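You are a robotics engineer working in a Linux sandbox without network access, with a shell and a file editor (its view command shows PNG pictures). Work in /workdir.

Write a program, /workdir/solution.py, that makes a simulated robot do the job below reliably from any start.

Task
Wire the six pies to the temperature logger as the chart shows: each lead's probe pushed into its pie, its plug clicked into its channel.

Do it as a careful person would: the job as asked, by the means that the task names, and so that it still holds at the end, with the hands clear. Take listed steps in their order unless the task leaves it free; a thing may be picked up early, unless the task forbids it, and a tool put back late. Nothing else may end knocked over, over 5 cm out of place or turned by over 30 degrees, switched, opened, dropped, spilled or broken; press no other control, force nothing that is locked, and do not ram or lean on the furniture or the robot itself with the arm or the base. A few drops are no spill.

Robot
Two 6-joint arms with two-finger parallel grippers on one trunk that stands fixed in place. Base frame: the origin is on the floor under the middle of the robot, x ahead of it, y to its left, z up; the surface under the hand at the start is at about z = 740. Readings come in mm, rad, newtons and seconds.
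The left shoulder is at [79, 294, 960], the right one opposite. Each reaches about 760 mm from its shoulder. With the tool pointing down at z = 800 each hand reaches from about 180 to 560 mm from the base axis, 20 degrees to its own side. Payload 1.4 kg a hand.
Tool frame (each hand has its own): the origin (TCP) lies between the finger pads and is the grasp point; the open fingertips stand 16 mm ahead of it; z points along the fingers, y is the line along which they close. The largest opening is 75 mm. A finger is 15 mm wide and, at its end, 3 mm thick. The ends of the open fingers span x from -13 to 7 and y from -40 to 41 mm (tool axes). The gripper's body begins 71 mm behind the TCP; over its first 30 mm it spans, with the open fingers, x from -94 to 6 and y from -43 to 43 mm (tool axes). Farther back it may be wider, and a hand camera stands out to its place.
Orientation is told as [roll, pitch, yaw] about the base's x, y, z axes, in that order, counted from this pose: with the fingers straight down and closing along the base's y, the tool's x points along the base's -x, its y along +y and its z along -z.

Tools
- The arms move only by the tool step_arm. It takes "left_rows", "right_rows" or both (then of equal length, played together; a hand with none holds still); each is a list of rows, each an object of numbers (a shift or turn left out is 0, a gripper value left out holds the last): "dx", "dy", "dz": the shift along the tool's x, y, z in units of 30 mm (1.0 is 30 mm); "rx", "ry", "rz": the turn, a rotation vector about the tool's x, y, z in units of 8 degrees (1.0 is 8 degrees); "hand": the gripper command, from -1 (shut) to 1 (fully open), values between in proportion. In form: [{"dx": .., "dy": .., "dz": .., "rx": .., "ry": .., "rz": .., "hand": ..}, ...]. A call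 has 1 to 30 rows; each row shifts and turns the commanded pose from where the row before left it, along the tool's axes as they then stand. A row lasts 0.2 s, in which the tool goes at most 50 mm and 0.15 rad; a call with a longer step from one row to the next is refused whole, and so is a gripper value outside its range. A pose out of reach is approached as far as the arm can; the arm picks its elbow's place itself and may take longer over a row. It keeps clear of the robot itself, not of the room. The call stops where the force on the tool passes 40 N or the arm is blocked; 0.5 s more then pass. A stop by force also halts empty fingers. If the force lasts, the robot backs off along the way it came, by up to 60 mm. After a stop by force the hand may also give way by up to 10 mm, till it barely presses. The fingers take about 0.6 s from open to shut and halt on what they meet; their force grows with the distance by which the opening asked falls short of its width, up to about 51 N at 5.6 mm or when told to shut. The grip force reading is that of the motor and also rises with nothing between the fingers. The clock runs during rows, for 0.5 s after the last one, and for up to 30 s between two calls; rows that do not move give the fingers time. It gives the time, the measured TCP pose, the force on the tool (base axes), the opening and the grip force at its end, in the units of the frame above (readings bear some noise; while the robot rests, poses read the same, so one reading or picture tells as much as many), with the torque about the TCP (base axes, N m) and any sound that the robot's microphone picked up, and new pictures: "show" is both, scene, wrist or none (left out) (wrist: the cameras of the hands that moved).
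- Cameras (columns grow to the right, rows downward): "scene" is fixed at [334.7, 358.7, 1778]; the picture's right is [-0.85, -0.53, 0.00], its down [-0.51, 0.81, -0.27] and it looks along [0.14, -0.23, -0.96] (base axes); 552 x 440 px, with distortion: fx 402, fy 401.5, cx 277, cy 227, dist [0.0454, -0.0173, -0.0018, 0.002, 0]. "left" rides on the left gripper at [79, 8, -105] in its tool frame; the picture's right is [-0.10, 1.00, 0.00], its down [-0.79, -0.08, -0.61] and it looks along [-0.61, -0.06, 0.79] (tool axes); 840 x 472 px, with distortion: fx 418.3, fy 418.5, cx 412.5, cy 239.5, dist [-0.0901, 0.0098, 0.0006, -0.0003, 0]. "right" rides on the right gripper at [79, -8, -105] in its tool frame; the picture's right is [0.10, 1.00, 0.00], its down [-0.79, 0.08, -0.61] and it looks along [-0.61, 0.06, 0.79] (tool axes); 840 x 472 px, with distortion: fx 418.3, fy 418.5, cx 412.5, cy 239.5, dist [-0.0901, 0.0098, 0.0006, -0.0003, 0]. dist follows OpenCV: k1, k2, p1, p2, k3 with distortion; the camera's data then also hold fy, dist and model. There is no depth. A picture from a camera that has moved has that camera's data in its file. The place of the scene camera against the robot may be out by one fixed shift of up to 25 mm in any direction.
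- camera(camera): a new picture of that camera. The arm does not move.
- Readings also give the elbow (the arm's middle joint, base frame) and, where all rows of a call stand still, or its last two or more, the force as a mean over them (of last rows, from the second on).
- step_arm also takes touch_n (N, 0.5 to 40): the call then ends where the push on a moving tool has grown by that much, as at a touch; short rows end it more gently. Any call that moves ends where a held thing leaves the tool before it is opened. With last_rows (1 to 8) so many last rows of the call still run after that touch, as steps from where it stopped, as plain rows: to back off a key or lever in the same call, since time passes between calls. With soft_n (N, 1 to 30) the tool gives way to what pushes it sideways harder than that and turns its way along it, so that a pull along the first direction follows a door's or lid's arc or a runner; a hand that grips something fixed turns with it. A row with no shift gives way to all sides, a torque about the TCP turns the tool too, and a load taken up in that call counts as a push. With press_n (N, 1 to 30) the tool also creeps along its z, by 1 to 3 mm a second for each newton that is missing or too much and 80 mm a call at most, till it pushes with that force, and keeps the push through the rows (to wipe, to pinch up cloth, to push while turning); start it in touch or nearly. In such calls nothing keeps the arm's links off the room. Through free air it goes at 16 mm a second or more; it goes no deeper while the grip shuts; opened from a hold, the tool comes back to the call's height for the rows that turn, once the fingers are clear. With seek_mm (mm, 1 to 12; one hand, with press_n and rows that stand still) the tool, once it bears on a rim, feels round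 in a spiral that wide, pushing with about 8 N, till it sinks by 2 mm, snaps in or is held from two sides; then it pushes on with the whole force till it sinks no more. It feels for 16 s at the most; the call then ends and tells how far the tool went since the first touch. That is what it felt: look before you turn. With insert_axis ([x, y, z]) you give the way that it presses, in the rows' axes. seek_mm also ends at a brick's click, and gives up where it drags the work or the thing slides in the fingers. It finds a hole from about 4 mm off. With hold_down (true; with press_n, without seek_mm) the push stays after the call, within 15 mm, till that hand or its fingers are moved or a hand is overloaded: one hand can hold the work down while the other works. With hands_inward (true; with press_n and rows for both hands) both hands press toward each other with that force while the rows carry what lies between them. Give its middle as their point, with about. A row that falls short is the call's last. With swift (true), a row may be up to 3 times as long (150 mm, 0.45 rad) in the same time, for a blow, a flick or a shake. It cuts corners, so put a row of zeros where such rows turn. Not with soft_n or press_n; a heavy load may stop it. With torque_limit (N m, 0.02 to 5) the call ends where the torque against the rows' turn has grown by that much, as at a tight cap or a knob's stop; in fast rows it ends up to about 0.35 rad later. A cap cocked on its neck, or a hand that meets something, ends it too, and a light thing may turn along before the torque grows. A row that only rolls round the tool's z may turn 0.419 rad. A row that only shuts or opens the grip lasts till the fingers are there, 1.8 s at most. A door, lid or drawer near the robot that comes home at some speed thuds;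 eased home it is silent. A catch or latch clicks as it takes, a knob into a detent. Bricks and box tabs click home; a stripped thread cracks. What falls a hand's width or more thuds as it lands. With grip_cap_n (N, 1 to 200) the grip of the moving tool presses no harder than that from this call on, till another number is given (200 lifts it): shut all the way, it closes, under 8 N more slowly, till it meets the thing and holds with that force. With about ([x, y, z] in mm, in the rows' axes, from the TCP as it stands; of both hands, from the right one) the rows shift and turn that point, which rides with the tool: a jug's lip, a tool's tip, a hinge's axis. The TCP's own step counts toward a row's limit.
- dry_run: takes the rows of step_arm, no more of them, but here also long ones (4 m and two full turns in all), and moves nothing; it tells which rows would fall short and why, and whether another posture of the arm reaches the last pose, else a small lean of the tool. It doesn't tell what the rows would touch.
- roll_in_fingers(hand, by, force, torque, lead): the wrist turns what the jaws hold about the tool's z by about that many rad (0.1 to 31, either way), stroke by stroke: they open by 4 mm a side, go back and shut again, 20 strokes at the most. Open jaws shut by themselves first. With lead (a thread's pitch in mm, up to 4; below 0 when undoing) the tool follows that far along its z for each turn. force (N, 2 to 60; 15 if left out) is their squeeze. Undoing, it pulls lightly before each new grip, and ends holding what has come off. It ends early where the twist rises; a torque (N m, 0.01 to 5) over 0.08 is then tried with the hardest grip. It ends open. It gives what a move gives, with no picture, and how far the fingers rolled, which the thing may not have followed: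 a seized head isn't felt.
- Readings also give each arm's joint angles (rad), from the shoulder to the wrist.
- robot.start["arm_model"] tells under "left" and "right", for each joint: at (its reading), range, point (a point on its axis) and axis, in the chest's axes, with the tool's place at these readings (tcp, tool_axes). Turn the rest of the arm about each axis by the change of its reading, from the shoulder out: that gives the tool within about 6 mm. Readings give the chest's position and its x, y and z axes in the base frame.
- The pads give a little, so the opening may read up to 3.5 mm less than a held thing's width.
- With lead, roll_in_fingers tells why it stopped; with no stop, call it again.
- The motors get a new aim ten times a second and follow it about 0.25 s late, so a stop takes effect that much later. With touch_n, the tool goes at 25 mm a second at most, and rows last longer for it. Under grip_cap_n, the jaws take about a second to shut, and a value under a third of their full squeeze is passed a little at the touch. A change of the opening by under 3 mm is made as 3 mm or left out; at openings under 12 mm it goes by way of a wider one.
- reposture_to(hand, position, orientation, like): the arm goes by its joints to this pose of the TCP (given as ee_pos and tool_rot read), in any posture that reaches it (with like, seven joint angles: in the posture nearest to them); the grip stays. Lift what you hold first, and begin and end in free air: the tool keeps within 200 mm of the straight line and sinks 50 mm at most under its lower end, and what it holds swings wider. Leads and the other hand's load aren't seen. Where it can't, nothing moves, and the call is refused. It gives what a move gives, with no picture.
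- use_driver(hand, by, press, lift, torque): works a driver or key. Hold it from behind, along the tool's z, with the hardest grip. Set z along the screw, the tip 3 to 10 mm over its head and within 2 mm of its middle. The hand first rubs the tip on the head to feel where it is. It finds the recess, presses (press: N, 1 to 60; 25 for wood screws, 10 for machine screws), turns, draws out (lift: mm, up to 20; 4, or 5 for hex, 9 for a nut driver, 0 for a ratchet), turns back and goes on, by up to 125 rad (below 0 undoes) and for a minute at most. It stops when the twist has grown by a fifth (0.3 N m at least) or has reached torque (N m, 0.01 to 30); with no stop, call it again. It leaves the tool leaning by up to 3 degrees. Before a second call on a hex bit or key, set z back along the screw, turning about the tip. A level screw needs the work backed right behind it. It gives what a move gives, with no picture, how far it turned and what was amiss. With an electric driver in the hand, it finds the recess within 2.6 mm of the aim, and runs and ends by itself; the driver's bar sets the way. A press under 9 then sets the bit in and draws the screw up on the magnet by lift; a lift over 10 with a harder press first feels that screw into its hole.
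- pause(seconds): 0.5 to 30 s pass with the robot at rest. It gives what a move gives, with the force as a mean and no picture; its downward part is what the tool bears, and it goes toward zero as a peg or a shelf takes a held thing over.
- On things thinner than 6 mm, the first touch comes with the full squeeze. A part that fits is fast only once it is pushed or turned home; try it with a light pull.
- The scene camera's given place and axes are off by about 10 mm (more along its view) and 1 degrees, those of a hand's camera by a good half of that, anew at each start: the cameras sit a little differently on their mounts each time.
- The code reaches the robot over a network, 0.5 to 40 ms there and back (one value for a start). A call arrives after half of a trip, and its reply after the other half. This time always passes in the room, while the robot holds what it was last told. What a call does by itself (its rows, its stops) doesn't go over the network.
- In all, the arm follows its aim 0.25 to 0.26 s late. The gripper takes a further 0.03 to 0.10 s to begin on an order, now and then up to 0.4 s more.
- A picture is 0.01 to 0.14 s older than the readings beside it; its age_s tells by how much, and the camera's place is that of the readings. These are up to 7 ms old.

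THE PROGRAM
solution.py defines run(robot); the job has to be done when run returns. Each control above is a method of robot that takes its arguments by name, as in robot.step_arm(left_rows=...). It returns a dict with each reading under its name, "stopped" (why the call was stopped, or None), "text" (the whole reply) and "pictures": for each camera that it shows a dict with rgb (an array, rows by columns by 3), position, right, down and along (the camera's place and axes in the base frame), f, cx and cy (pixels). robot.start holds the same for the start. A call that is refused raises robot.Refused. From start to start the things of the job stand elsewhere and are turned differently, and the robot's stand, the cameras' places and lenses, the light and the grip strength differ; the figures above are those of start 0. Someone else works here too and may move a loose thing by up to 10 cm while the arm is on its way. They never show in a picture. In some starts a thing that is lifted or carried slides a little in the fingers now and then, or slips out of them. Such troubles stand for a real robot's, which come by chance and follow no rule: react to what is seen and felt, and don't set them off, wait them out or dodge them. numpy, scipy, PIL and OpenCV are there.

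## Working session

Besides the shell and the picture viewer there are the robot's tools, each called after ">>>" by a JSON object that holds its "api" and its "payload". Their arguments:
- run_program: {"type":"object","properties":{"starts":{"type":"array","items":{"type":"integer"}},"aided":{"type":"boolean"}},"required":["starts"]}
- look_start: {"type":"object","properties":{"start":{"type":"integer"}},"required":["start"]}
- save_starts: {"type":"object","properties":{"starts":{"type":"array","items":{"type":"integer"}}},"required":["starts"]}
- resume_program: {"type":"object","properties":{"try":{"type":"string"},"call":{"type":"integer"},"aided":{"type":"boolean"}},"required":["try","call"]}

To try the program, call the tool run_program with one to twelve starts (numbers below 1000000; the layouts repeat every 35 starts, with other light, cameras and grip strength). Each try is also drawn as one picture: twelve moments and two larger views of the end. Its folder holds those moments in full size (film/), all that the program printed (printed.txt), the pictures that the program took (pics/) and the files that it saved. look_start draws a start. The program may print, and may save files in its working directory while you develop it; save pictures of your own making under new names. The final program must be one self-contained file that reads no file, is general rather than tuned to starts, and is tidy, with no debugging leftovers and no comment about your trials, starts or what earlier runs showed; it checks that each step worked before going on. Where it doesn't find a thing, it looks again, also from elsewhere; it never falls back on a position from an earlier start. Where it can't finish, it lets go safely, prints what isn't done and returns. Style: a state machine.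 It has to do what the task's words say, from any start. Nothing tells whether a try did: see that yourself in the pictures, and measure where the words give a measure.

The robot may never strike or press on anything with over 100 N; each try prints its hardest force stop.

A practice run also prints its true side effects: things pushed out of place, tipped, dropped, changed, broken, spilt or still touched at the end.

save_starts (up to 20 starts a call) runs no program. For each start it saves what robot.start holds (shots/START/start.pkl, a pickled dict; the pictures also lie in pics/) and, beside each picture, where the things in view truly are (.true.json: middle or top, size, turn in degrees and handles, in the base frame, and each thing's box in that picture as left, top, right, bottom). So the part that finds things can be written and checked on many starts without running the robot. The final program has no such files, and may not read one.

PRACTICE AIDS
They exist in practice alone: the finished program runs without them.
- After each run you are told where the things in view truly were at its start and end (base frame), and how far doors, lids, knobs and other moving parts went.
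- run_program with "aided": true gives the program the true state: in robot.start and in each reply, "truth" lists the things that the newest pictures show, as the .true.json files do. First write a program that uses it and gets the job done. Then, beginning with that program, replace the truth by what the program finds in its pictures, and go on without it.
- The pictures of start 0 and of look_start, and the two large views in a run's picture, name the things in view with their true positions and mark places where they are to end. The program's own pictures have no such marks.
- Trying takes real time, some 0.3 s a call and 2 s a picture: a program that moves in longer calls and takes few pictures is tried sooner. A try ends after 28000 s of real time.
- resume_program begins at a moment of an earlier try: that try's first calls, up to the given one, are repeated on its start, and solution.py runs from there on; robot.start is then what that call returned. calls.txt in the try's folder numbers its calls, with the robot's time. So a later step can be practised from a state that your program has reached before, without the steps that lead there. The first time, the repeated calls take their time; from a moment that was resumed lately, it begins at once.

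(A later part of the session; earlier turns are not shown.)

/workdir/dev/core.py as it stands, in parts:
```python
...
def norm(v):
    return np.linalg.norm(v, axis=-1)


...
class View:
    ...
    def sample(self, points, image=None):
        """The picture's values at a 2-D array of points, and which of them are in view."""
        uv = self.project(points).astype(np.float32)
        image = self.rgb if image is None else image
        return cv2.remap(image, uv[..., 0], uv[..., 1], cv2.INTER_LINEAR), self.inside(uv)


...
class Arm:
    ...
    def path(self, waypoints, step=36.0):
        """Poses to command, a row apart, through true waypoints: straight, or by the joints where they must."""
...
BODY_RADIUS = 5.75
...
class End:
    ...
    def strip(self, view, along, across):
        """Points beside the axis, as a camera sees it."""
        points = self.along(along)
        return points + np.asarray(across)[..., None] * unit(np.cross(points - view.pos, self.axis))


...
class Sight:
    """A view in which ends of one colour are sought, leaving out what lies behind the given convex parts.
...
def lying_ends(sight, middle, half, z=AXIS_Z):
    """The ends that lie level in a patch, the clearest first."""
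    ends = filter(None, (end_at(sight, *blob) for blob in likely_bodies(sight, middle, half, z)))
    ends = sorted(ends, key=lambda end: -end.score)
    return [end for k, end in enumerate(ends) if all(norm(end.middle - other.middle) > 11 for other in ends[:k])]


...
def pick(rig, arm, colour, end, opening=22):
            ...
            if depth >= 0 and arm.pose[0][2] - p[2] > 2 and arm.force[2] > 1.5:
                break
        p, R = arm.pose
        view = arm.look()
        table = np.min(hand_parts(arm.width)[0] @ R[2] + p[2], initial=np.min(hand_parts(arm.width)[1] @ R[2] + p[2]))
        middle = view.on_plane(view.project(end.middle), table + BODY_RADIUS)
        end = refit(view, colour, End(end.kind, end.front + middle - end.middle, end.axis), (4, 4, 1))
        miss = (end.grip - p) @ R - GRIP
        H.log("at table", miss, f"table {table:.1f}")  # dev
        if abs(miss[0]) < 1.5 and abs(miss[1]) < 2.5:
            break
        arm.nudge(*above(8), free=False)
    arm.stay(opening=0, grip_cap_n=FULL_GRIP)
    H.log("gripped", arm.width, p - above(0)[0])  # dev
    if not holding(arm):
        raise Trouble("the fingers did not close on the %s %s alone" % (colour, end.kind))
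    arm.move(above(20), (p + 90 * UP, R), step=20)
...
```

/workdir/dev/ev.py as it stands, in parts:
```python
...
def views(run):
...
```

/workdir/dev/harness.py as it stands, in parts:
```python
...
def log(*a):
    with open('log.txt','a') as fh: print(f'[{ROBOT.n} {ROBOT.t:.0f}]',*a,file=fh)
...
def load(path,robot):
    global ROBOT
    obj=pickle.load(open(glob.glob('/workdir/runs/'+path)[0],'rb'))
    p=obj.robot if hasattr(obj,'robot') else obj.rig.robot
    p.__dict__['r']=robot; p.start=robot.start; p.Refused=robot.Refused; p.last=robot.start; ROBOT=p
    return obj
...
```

View /tmp/m.png

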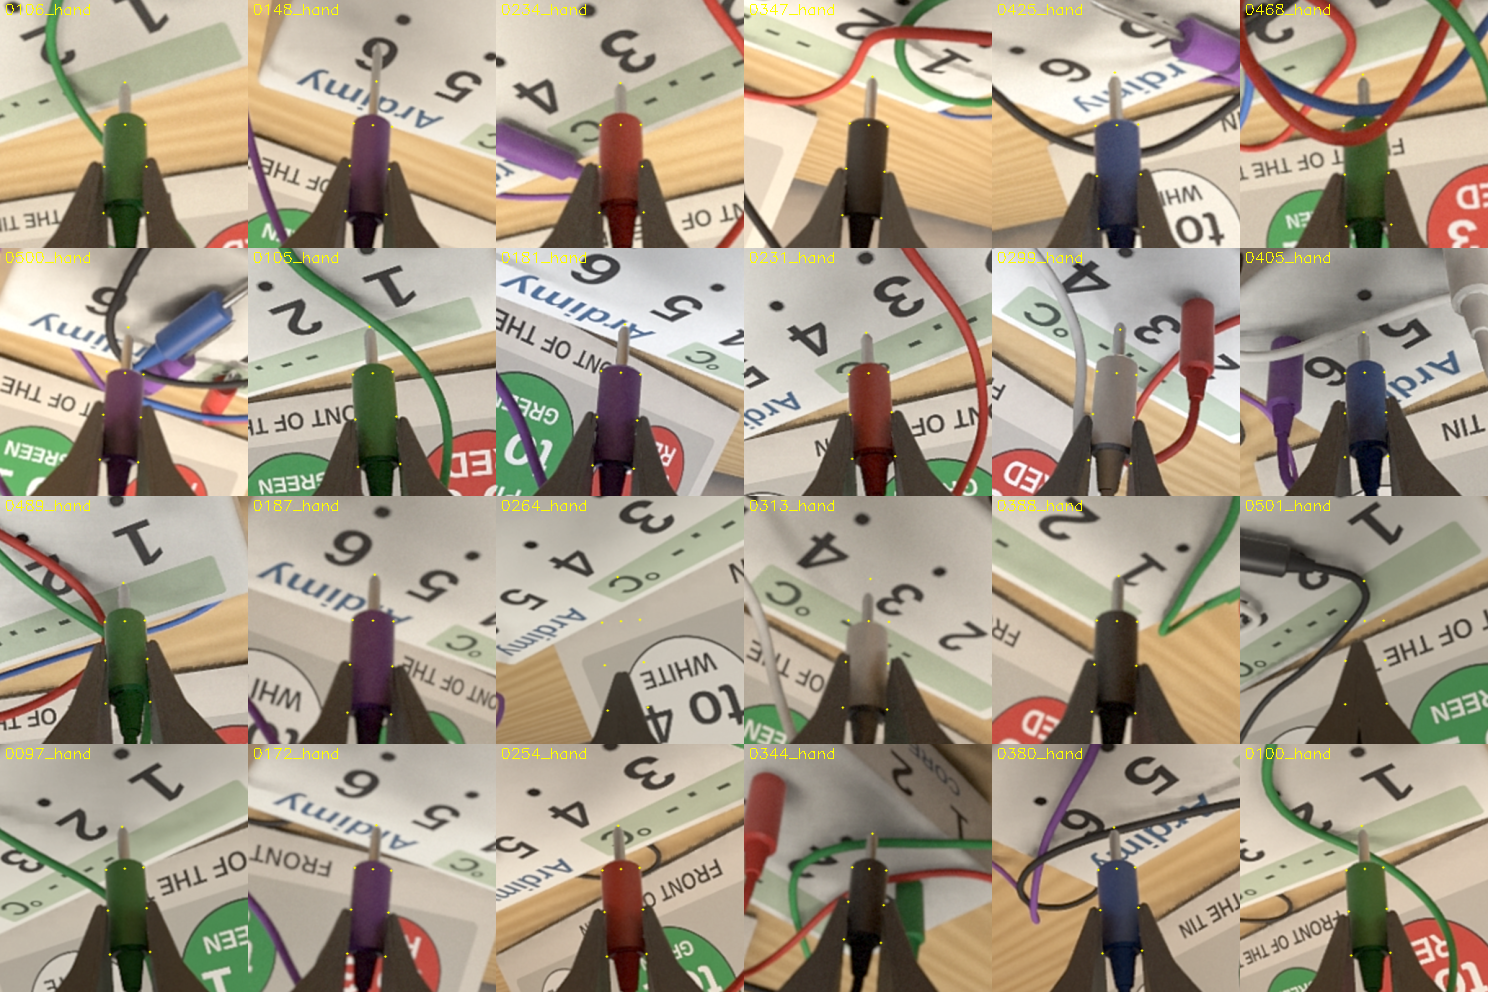

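```bash
cd /workdir
cat dev/ev.py; ls runs/017_start1/pics | head -8; python3 - <<'E'
import sys; sys.path.insert(0,'/workdir/dev')
from core import *
import harness as H,pickle
vs=[]
with open('/workdir/runs/017_start1/views.pkl','rb') as fh:
    while True:
        try: vs.append(pickle.load(fh))
        except EOFError: break
import glob
print(len(vs),len(glob.glob('/workdir/runs/017_start1/pics/*.png')),[(v.n,v.tag) for v in vs[24:34]]); print(sorted(glob.glob('/workdir/runs/017_start1/pics/*.png'))[24:34]); print(vs[30].truth)
E
```

```text
import sys,time,pickle,glob,json; sys.path.insert(0,'dev')
from core import *
import harness as H
np.set_printoptions(precision=1,suppress=True,linewidth=200)
def views(run):
    out=[]; fh=open(f'runs/{run}/views.pkl','rb')
    files={f:np.array(json.load(open(f))['position']) for f in glob.glob(f'runs/{run}/pics/*t.json')}
    used=set()
    while 1:
        try: v=pickle.load(fh)
        except EOFError: break
        c=[f for f in sorted(files) if f.endswith(v.arm+'.json') and f not in used and norm(files[f]-v.read_pose[0])<.2]
        if not c: continue
        used.add(c[0]); v.file=c[0][:-4]+'png'; out.append(v)
    return out
def load(v): v.rgb=cv2.imread(v.file)[...,::-1].copy(); return v
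def truths(vs):
    T={}
    for v in vs:
        for t in v.truth or []:
            if t['name'].endswith(('plug','probe')):
                c,k=t['name'].split(); ax=-about_z(t['yaw']+90)[:,0]
                if ax[0]>0: ax=-ax
                T.setdefault((c,k),End(k,np.array(t['centre'])+ax*(11 if k=='plug' else 6),ax))
    return T
class FakeRig(Rig):
    def __init__(s,v): s.tin,s.logger=v.tin,v.logger
def one(run):
    vs=views(run); T=truths(vs); rows=[]
    for v in vs:
        if v.tag not in('over','close','hover') and not(run.startswith('012') and v.n in(65,67,69,71)and v.tin is not None and v.width>20): continue
        load(v); furn=[placed(box_corners(lo,hi),pose,0) for pose,lo,hi in FakeRig(v).boxes()[:3]]
        for c in COL[v.arm]:
            if (c,'plug') not in T or (c,'probe') not in T: continue
            s=Sight(v,c,furn); mid=(T[c,'plug'].middle+T[c,'probe'].middle)/2
            es=lying_ends(s,(380,mid[1]),(210,220))
            for k in('plug','probe'):
                t=T[c,k]; pts=t.along(np.linspace(-45,PIN_LENGTH[k]+8,9))[None]+np.array([[[0,14,0]],[[0,-14,0]]])
                sh,se=v.sample(pts,s.shown); vis=(sh*se).mean()
                near=[e for e in es if norm(e.middle-t.middle)<27 and all(norm(e.middle-t.middle)<=norm(e.middle-T[c,j].middle)+14 for j in('plug','probe'))]
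                e=min(near,key=lambda e:(e.kind!=k,-e.score)) if near else None
                if e is not None: e.used=True
                st='miss' if e is None else 'ok' if e.kind==k and e.axis@t.axis>.9 else 'flip' if e.kind==k else 'kind'
                rows.append((run,v.n,v.tag,c,k,st,vis,e,v))
            for e in es:
                if not hasattr(e,'used'): rows.append((run,v.n,v.tag,c,e.kind,'false',1,e,v))
    return rows
COL={'left':('green','blue','red'),'right':('black','white')}
if __name__=='__main__':
    from multiprocessing import Pool
    if len(sys.argv)>1: COL={'left':(),'right':('black','white')}
    rows=sum(Pool(2).map(one,[r.split('/')[-1] for r in sorted(glob.glob('runs/013*'))+['runs/012_start0']]),[])
    from collections import Counter
    for c in('green','blue','red','black','white'):
        r=[x for x in rows if x[3]==c and x[6]>.95]
        if r: print(c,dict(Counter((x[5],bool(x[7] and x[7].sure)) for x in r)),'ok score pct',np.percentile([x[7].score for x in r if x[5]=='ok'],[0,5,50]).round(2).tolist(),'q',np.percentile([x[7].quality for x in r if x[5]=='ok'],[0,5,50]).round(2).tolist())
    bad=[x for x in rows if x[5]!='ok' and (x[6]>.95 and x[5]=='miss' or x[7] and x[7].sure)]
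    ims=[]
    for x in bad[:36]:
        e=x[7] or truths(views(x[0]))[x[3],x[4]]
        im=H.draw(x[8],[e],None,55,2); cv2.putText(im,f'{x[0][-1]}.{x[1]} {x[3]} {x[4]} {x[5]}',(2,14),0,.5,(255,255,255),1)
        if x[7]: cv2.putText(im,f's{e.score:.2f} q{e.quality:.2f} f{e.filled:.2f} l{e.lead:.2f}',(2,212),0,.42,(255,255,255),1)
        ims.append(im)
    print(len(bad))
    while len(ims)%6: ims.append(ims[0]*0)
    if ims: cv2.imwrite('tmp/m.png',np.vstack([np.hstack(ims[i:i+6]) for i in range(0,len(ims),6)]))
000_left.json
000_left.png
000_right.json
000_right.png
000_scene.json
000_scene.png
003_left.json
003_left.png
205 208 [(50, 'survey'), (52, 'survey'), (54, 'survey'), (56, 'survey'), (58, 'survey'), (60, 'survey'), (62, 'survey'), (64, 'survey'), (67, 'green_plug_seek'), (69, 'green_plug_seek')]
['/workdir/runs/017_start1/pics/049_left.png', '/workdir/runs/017_start1/pics/053_right.png', '/workdir/runs/017_start1/pics/055_right.png', '/workdir/runs/017_start1/pics/057_right.png', '/workdir/runs/017_start1/pics/060_right.png', '/workdir/runs/017_start1/pics/062_right.png', '/workdir/runs/017_start1/pics/065_right.png', '/workdir/runs/017_start1/pics/067_right.png', '/workdir/runs/017_start1/pics/069_right.png', '/workdir/runs/017_start1/pics/071_right.png']
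[{'name': 'red lead', 'centre': [410.0, 470.0, 743.0], 'corners': [[311.0, 471.0, 746.0], [312.0, 433.0, 746.0], [490.0, 462.0, 742.0], [491.0, 500.0, 742.0]], 'top_z': 746.0}, {'name': 'red probe', 'centre': [275.0, 465.0, 746.0], 'size': [12.0, 12.0, 76.0], 'yaw': -80.0, 'tilt': 90, 'foot_top_z': [740.0, 752.0]}, {'name': 'red plug', 'centre': [288.0, 429.0, 746.0], 'size': [12.0, 12.0, 52.0], 'yaw': -80.0, 'tilt': 90, 'foot_top_z': [740.0, 752.0]}, {'name': 'blue lead', 'centre': [503.0, 339.0, 744.0], 'corners': [[401.0, 339.0, 746.0], [580.0, 308.0, 743.0], [585.0, 348.0, 742.0], [410.0, 379.0, 746.0]], 'top_z': 746.0}, {'name': 'blue probe', 'centre': [375.0, 387.0, 746.0], 'size': [12.0, 12.0, 76.0], 'yaw': -102.0, 'tilt': 90, 'foot_top_z': [740.0, 752.0]}, {'name': 'blue plug', 'centre': [378.0, 345.0, 746.0], 'size': [12.0, 12.0, 52.0], 'yaw': -106.0, 'tilt': 90, 'foot_top_z': [740.0, 752.0]}, {'name': 'green lead', 'centre': [436.0, 317.0, 743.0], 'corners': [[337.0, 313.0, 746.0], [340.0, 275.0, 746.0], [520.0, 318.0, 742.0], [510.0, 352.0, 742.0]], 'top_z': 746.0}, {'name': 'green probe', 'centre': [303.0, 304.0, 746.0], 'size': [12.0, 12.0, 76.0], 'yaw': -76.0, 'tilt': 90, 'foot_top_z': [740.0, 752.0]}, {'name': 'green plug', 'centre': [317.0, 269.0, 746.0], 'size': [12.0, 12.0, 52.0], 'yaw': -76.0, 'tilt': 90, 'foot_top_z': [740.0, 752.0]}, {'name': 'black lead', 'centre': [473.0, -164.0, 743.0], 'corners': [[369.0, -175.0, 746.0], [553.0, -189.0, 742.0], [555.0, -154.0, 742.0], [378.0, -138.0, 746.0]], 'top_z': 746.0}, {'name': 'black probe', 'centre': [342.0, -135.0, 746.0], 'size': [12.0, 12.0, 76.0], 'yaw': -94.0, 'tilt': 90, 'foot_top_z': [740.0, 752.0]}, {'name': 'black plug', 'centre': [345.0, -173.0, 746.0], 'size': [12.0, 12.0, 52.0], 'yaw': -94.0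, 'tilt': 90, 'foot_top_z': [740.0, 752.0]}, {'name': 'white lead', 'centre': [365.0, -208.0, 743.0], 'corners': [[261.0, -207.0, 746.0], [442.0, -241.0, 742.0], [447.0, -207.0, 742.0], [274.0, -171.0, 746.0]], 'top_z': 746.0}, {'name': 'white probe', 'centre': [238.0, -164.0, 746.0], 'size': [12.0, 12.0, 76.0], 'yaw': -101.0, 'tilt': 90, 'foot_top_z': [740.0, 752.0]}, {'name': 'white plug', 'centre': [237.0, -203.0, 746.0], 'size': [12.0, 12.0, 52.0], 'yaw': -101.0, 'tilt': 90, 'foot_top_z': [740.0, 752.0]}, {'name': 'purple lead', 'centre': [431.0, -257.0, 744.0], 'corners': [[334.0, -272.0, 746.0], [341.0, -310.0, 746.0], [514.0, -247.0, 742.0], [495.0, -210.0, 744.0]], 'top_z': 746.0}]
```

```bash
cd /workdir && cat > /tmp/geo.py <<'E'
import sys; sys.path.insert(0,'/workdir/dev')
from ev import *
acc=[]
for run in sorted(glob.glob('runs/017_start*')):
    vs={v.n:v for v in views(run[5:])}
    for l in open(run+'/log.txt'):
        if 'at table' in l:
            n=int(l[1:].split()[0]); z=float(l.split()[-1]); v=load(vs[n]); c,k,_=v.tag.split('_')
            if c not in('green','blue','red'): continue
            p=v.pos-v.R@v.mount[1].T@v.mount[0]
            s=Sight(v,c); es=[e for e in lying_ends(s,p,(50,50),z+BODY_RADIUS) if norm(e.grip-p)<16 and e.kind=='plug' and e.quality>.7]
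            if not es: continue
            e=es[0]; al=np.arange(-48,22,.1)[:,None]; ac=np.arange(-10,10.01,.1)[None]
            pts=e.strip(v,al,ac); im=v.sample(pts,s.image)[0]; own=v.sample(pts,s.own)[0]
            acc.append((c,im,own))
print(len(acc))
ims=[np.mean([a[1] for a in acc if a[0]==c],0) for c in('green','blue','red')]
out=np.hstack([ (im/im.max()*255)[::-1,:,::-1] for im in ims]).astype(np.uint8).copy()
for s in (0,14,15,-26,-27,-38): 
    y=699-int((s+48)*10); 
    for k in range(3): cv2.line(out,(k*201,y),(k*201+30,y),(0,255,255),1); cv2.putText(out,str(s),(k*201,y-2),0,.3,(255,255,255))
for k in range(3):
    for t in(-5.5,5.5): cv2.line(out,(k*201+100+int(t*10),300),(k*201+100+int(t*10),330),(0,255,255),1)
cv2.imwrite('/tmp/m.png',cv2.resize(out,None,fx=1.4,fy=1.4))
for c,im in zip(('green','blue','red'),ims):
    prof=im[300:440].mean(0); g=norm(np.gradient(prof,axis=0)); print(c,(g[:100].argmax()-100)/10,(g[100:].argmax())/10)
E
python3 /tmp/geo.py
```

```text
11
green -6.0 5.9
blue -5.9 5.8
red -6.1 6.0
```

View /tmp/m.png

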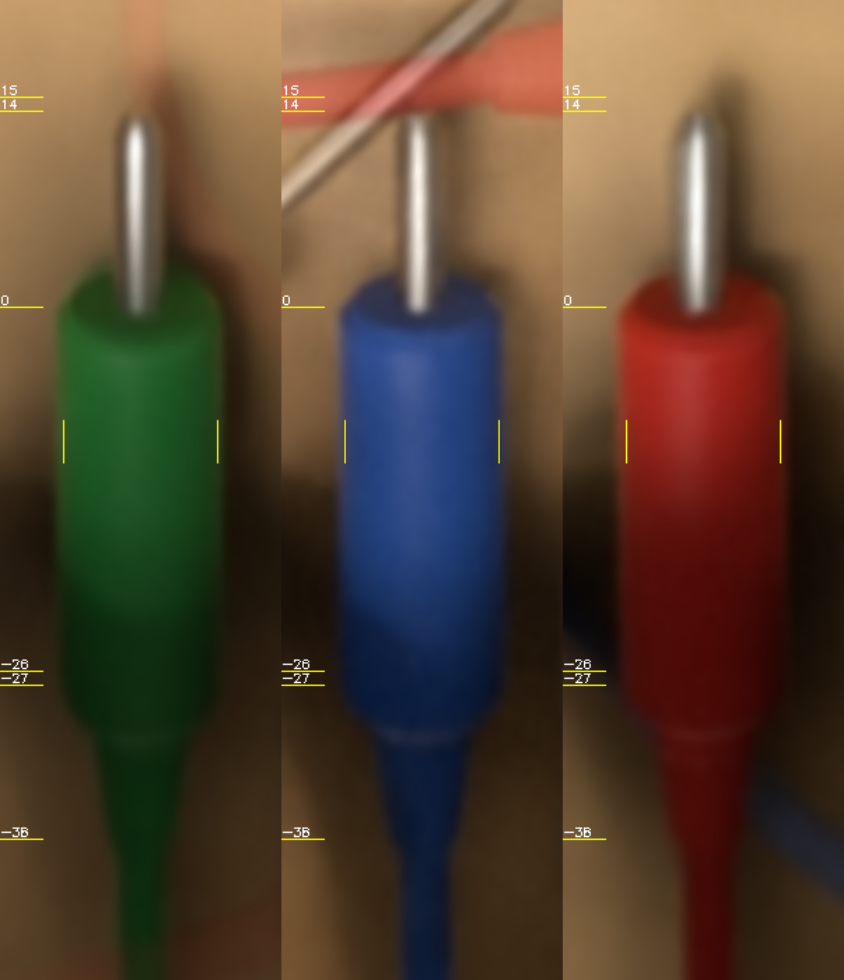

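```bash
cd /workdir && cat > /tmp/lay.py <<'E'
import json,glob,cv2,numpy as np
COL=dict(red=(0,0,255),green=(0,170,0),blue=(255,80,0),black=(0,0,0),white=(255,255,255),purple=(200,0,160))
ims=[]
for k in range(35):
    T={}
    for f in glob.glob(f'/workdir/shots/{k}/**/*.true.json',recursive=True):
        d=json.load(open(f)); d=d if isinstance(d,list) else d.get('things',d)
        for t in d: T[t['name']]=t
    im=np.full((190,380,3),(120,170,200),np.uint8)
    y0=(T['green plug']['centre'][1]+T['black probe']['centre'][1])/2
    def P(p):
        y=p[1]-y0; y=y-np.sign(y)*120
        return (int(190-y*.47),int(185-(p[0]-200)*.42))
    for n,t in T.items():
        c=n.split()[0]
        if c not in COL: continue
        if 'corners' in t:
            q=np.array(t['corners']); d=np.linalg.norm(q[:,None]-q[None],axis=-1); 
            cv2.polylines(im,[cv2.convexHull(np.array([P(p) for p in q]))],True,COL[c],1)
        else:
            a=np.radians(t['yaw']+90); u=np.array([np.cos(a),np.sin(a),0]); u*=np.sign(u[0]); m=np.array(t['centre']); h=t['size'][2]/2; pin=14 if 'plug' in n else 32
            cv2.line(im,P(m-u*h),P(m+u*(h+30)),COL[c],1); cv2.line(im,P(m-u*(h-pin-2)),P(m+u*(h-12)),COL[c],5)
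    cv2.putText(im,str(k),(180,180),0,.6,(0,0,0),2); cv2.rectangle(im,(0,0),(379,189),(0,0,0)); ims.append(im)
ims.append(ims[0]*0)
cv2.imwrite('/tmp/m.png',np.vstack([np.hstack(ims[i:i+4]) for i in range(0,36,4)]))
E
python3 /tmp/lay.py
```

```text
(no output)
```

View /tmp/m.png

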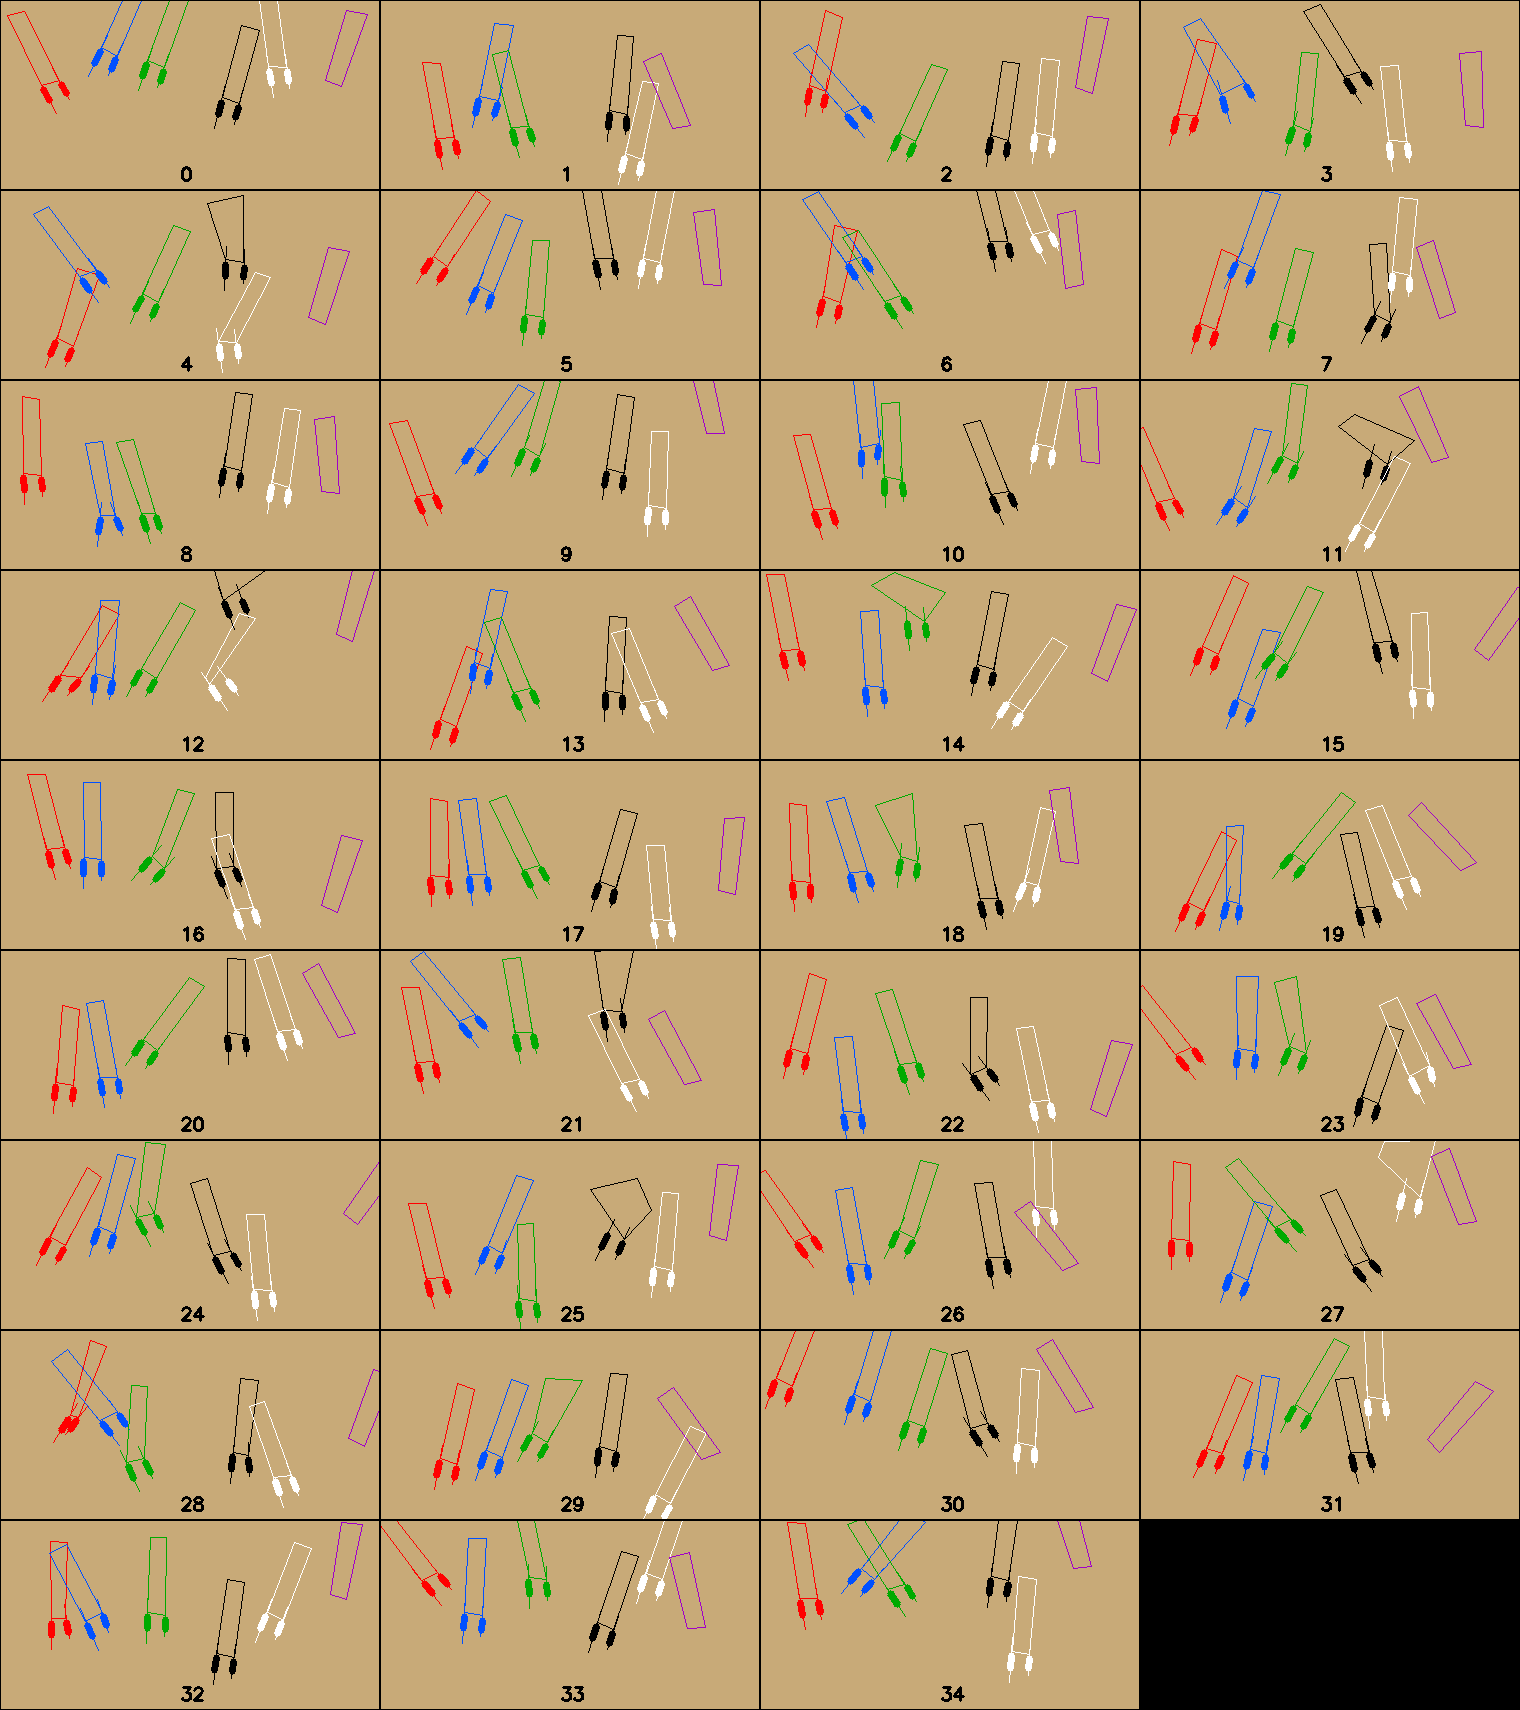

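```bash
cd /workdir; ls -la dev; wc -l dev/p*.py; cat solution.py
```

```text
total 284
drwxr-xr-x 3 agent agent  4096 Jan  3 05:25 .
drwxr-xr-x 8 agent agent  4096 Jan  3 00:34 ..
drwxr-xr-x 2 agent agent  4096 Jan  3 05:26 __pycache__
-rw-r--r-- 1 agent agent   138 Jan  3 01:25 build.py
-rw-r--r-- 1 agent agent 70371 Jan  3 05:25 core.py
-rw-r--r-- 1 agent agent  3806 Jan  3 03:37 ev.py
-rw-r--r-- 1 agent agent  4141 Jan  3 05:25 harness.py
-rw-r--r-- 1 agent agent  1618 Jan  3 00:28 kin.py
-rw-r--r-- 1 agent agent  1795 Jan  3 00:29 lib.py
-rw-r--r-- 1 agent agent   767 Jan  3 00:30 mont.py
-rw-r--r-- 1 agent agent 13908 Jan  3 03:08 p1_geom.py
-rw-r--r-- 1 agent agent 15049 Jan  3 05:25 p2_arm.py
-rw-r--r-- 1 agent agent 13499 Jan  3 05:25 p3_ends.py
-rw-r--r-- 1 agent agent  5970 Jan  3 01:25 p4_survey.py
-rw-r--r-- 1 agent agent  5971 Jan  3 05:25 p5_pick.py
-rw-r--r-- 1 agent agent  5197 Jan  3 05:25 p6_pivot.py
-rw-r--r-- 1 agent agent  7058 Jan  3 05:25 p7_insert.py
-rw-r--r-- 1 agent agent  3719 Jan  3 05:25 p8_job.py
-rw-r--r-- 1 agent agent   873 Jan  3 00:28 t1.py
-rw-r--r-- 1 agent agent   906 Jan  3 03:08 t10.py
-rw-r--r-- 1 agent agent   780 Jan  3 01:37 t11.py
-rw-r--r-- 1 agent agent   677 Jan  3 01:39 t12.py
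-rw-r--r-- 1 agent agent   814 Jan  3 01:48 t13.py
-rw-r--r-- 1 agent agent   976 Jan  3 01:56 t14.py
-rw-r--r-- 1 agent agent  1465 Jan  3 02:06 t15.py
-rw-r--r-- 1 agent agent   943 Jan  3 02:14 t16.py
-rw-r--r-- 1 agent agent   837 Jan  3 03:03 t17.py
-rw-r--r-- 1 agent agent   886 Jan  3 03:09 t18.py
-rw-r--r-- 1 agent agent  1034 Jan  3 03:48 t19.py
-rw-r--r-- 1 agent agent  3627 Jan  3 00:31 t2.py
-rw-r--r-- 1 agent agent   624 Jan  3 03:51 t20.py
-rw-r--r-- 1 agent agent   712 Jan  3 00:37 t3.py
-rw-r--r-- 1 agent agent  3633 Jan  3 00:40 t4.py
-rw-r--r-- 1 agent agent  2548 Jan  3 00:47 t5.py
-rw-r--r-- 1 agent agent  4206 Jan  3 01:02 t6.py
-rw-r--r-- 1 agent agent  1533 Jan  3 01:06 t7.py
-rw-r--r-- 1 agent agent  1266 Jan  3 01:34 t8.py
-rw-r--r-- 1 agent agent  1215 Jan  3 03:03 t9.py
-rw-r--r-- 1 agent agent  3261 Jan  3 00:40 vis0.py
  311 dev/p1_geom.py
  307 dev/p2_arm.py
  265 dev/p3_ends.py
  135 dev/p4_survey.py
  122 dev/p5_pick.py
  107 dev/p6_pivot.py
  153 dev/p7_insert.py
  106 dev/p8_job.py
 1506 total
import sys; sys.path.insert(0,'/workdir/dev')
from core import *
import harness as H, time, os
def run(robot):
    job=H.load('017_start1/ck/103_green_plug_enter.pkl',robot)
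    rig,arm,held,colour,index=job.rig,job.arm,job.held,'green',6
    hole = rig.holes[index]
    yaw = best_yaw(arm, held, hole)[0]
    off=np.zeros(3)
    over = lambda height: upright_pose(held, hole + off+ height * UP, yaw)
    arm.move(over(70), over(25))
    view = arm.look()
    held = in_hand(view, colour, held, (5, 2, 1, 0, 1), (3, 1.5, 2, .7, 2))
    hole = sight_hole(rig, arm, view, index)
    for o in [(0,0),(1.5,0),(-1.5,0),(0,1.5),(0,-2),(3,0),(-3,0),(0,3),(-2,-2)]:
        off=np.r_[o,0]
        arm.nudge(*over(14),free=False); arm.nudge(*over(4))
        view=arm.look()
        px=find_holes(view,'socket',hole,(20,20)); f=view.on_plane(px,hole[2]); ray=view.rays(px[norm(f-hole).argmin()])
        hole=view.pos+ray*(ray@(rig.holes[index]-view.pos))
        target=Target(view,hole,held)
        arm.nudge(*over(-3),free=False)
        def state():
            view=arm.look(); h=target.follow(view,held); e=held.carried(*arm.pose)
            H.draw(view,[e],'s',60,3,[h]); return e.tip-h
        out=[o,state(),arm.force]
        p,R=arm.read_pose
        for r0,r1 in ((.5,2),(2,3.5),(3.5,5)):
            poses=[]
            for k in range(1,9):
                F=about_z(45*k)[:,0]*(r0+(r1-r0)*k/8)-5*UP
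                poses.append(arm.kin.forward(arm.joints_for(arm.pressing(p,R,F,p+R@held.tip))+arm.sag)[:2])
            poses.append(arm.kin.forward(arm.joints_for(arm.pressing(p,R,-5*UP,p+R@held.tip))+arm.sag)[:2])
            rig.drive({arm:poses},contact=True)
            s=state(); out+=['|',arm.read_pose[0]-p,s,round(arm.force[2],1)]
            if s[2]<-3: break
        print(*out)
```

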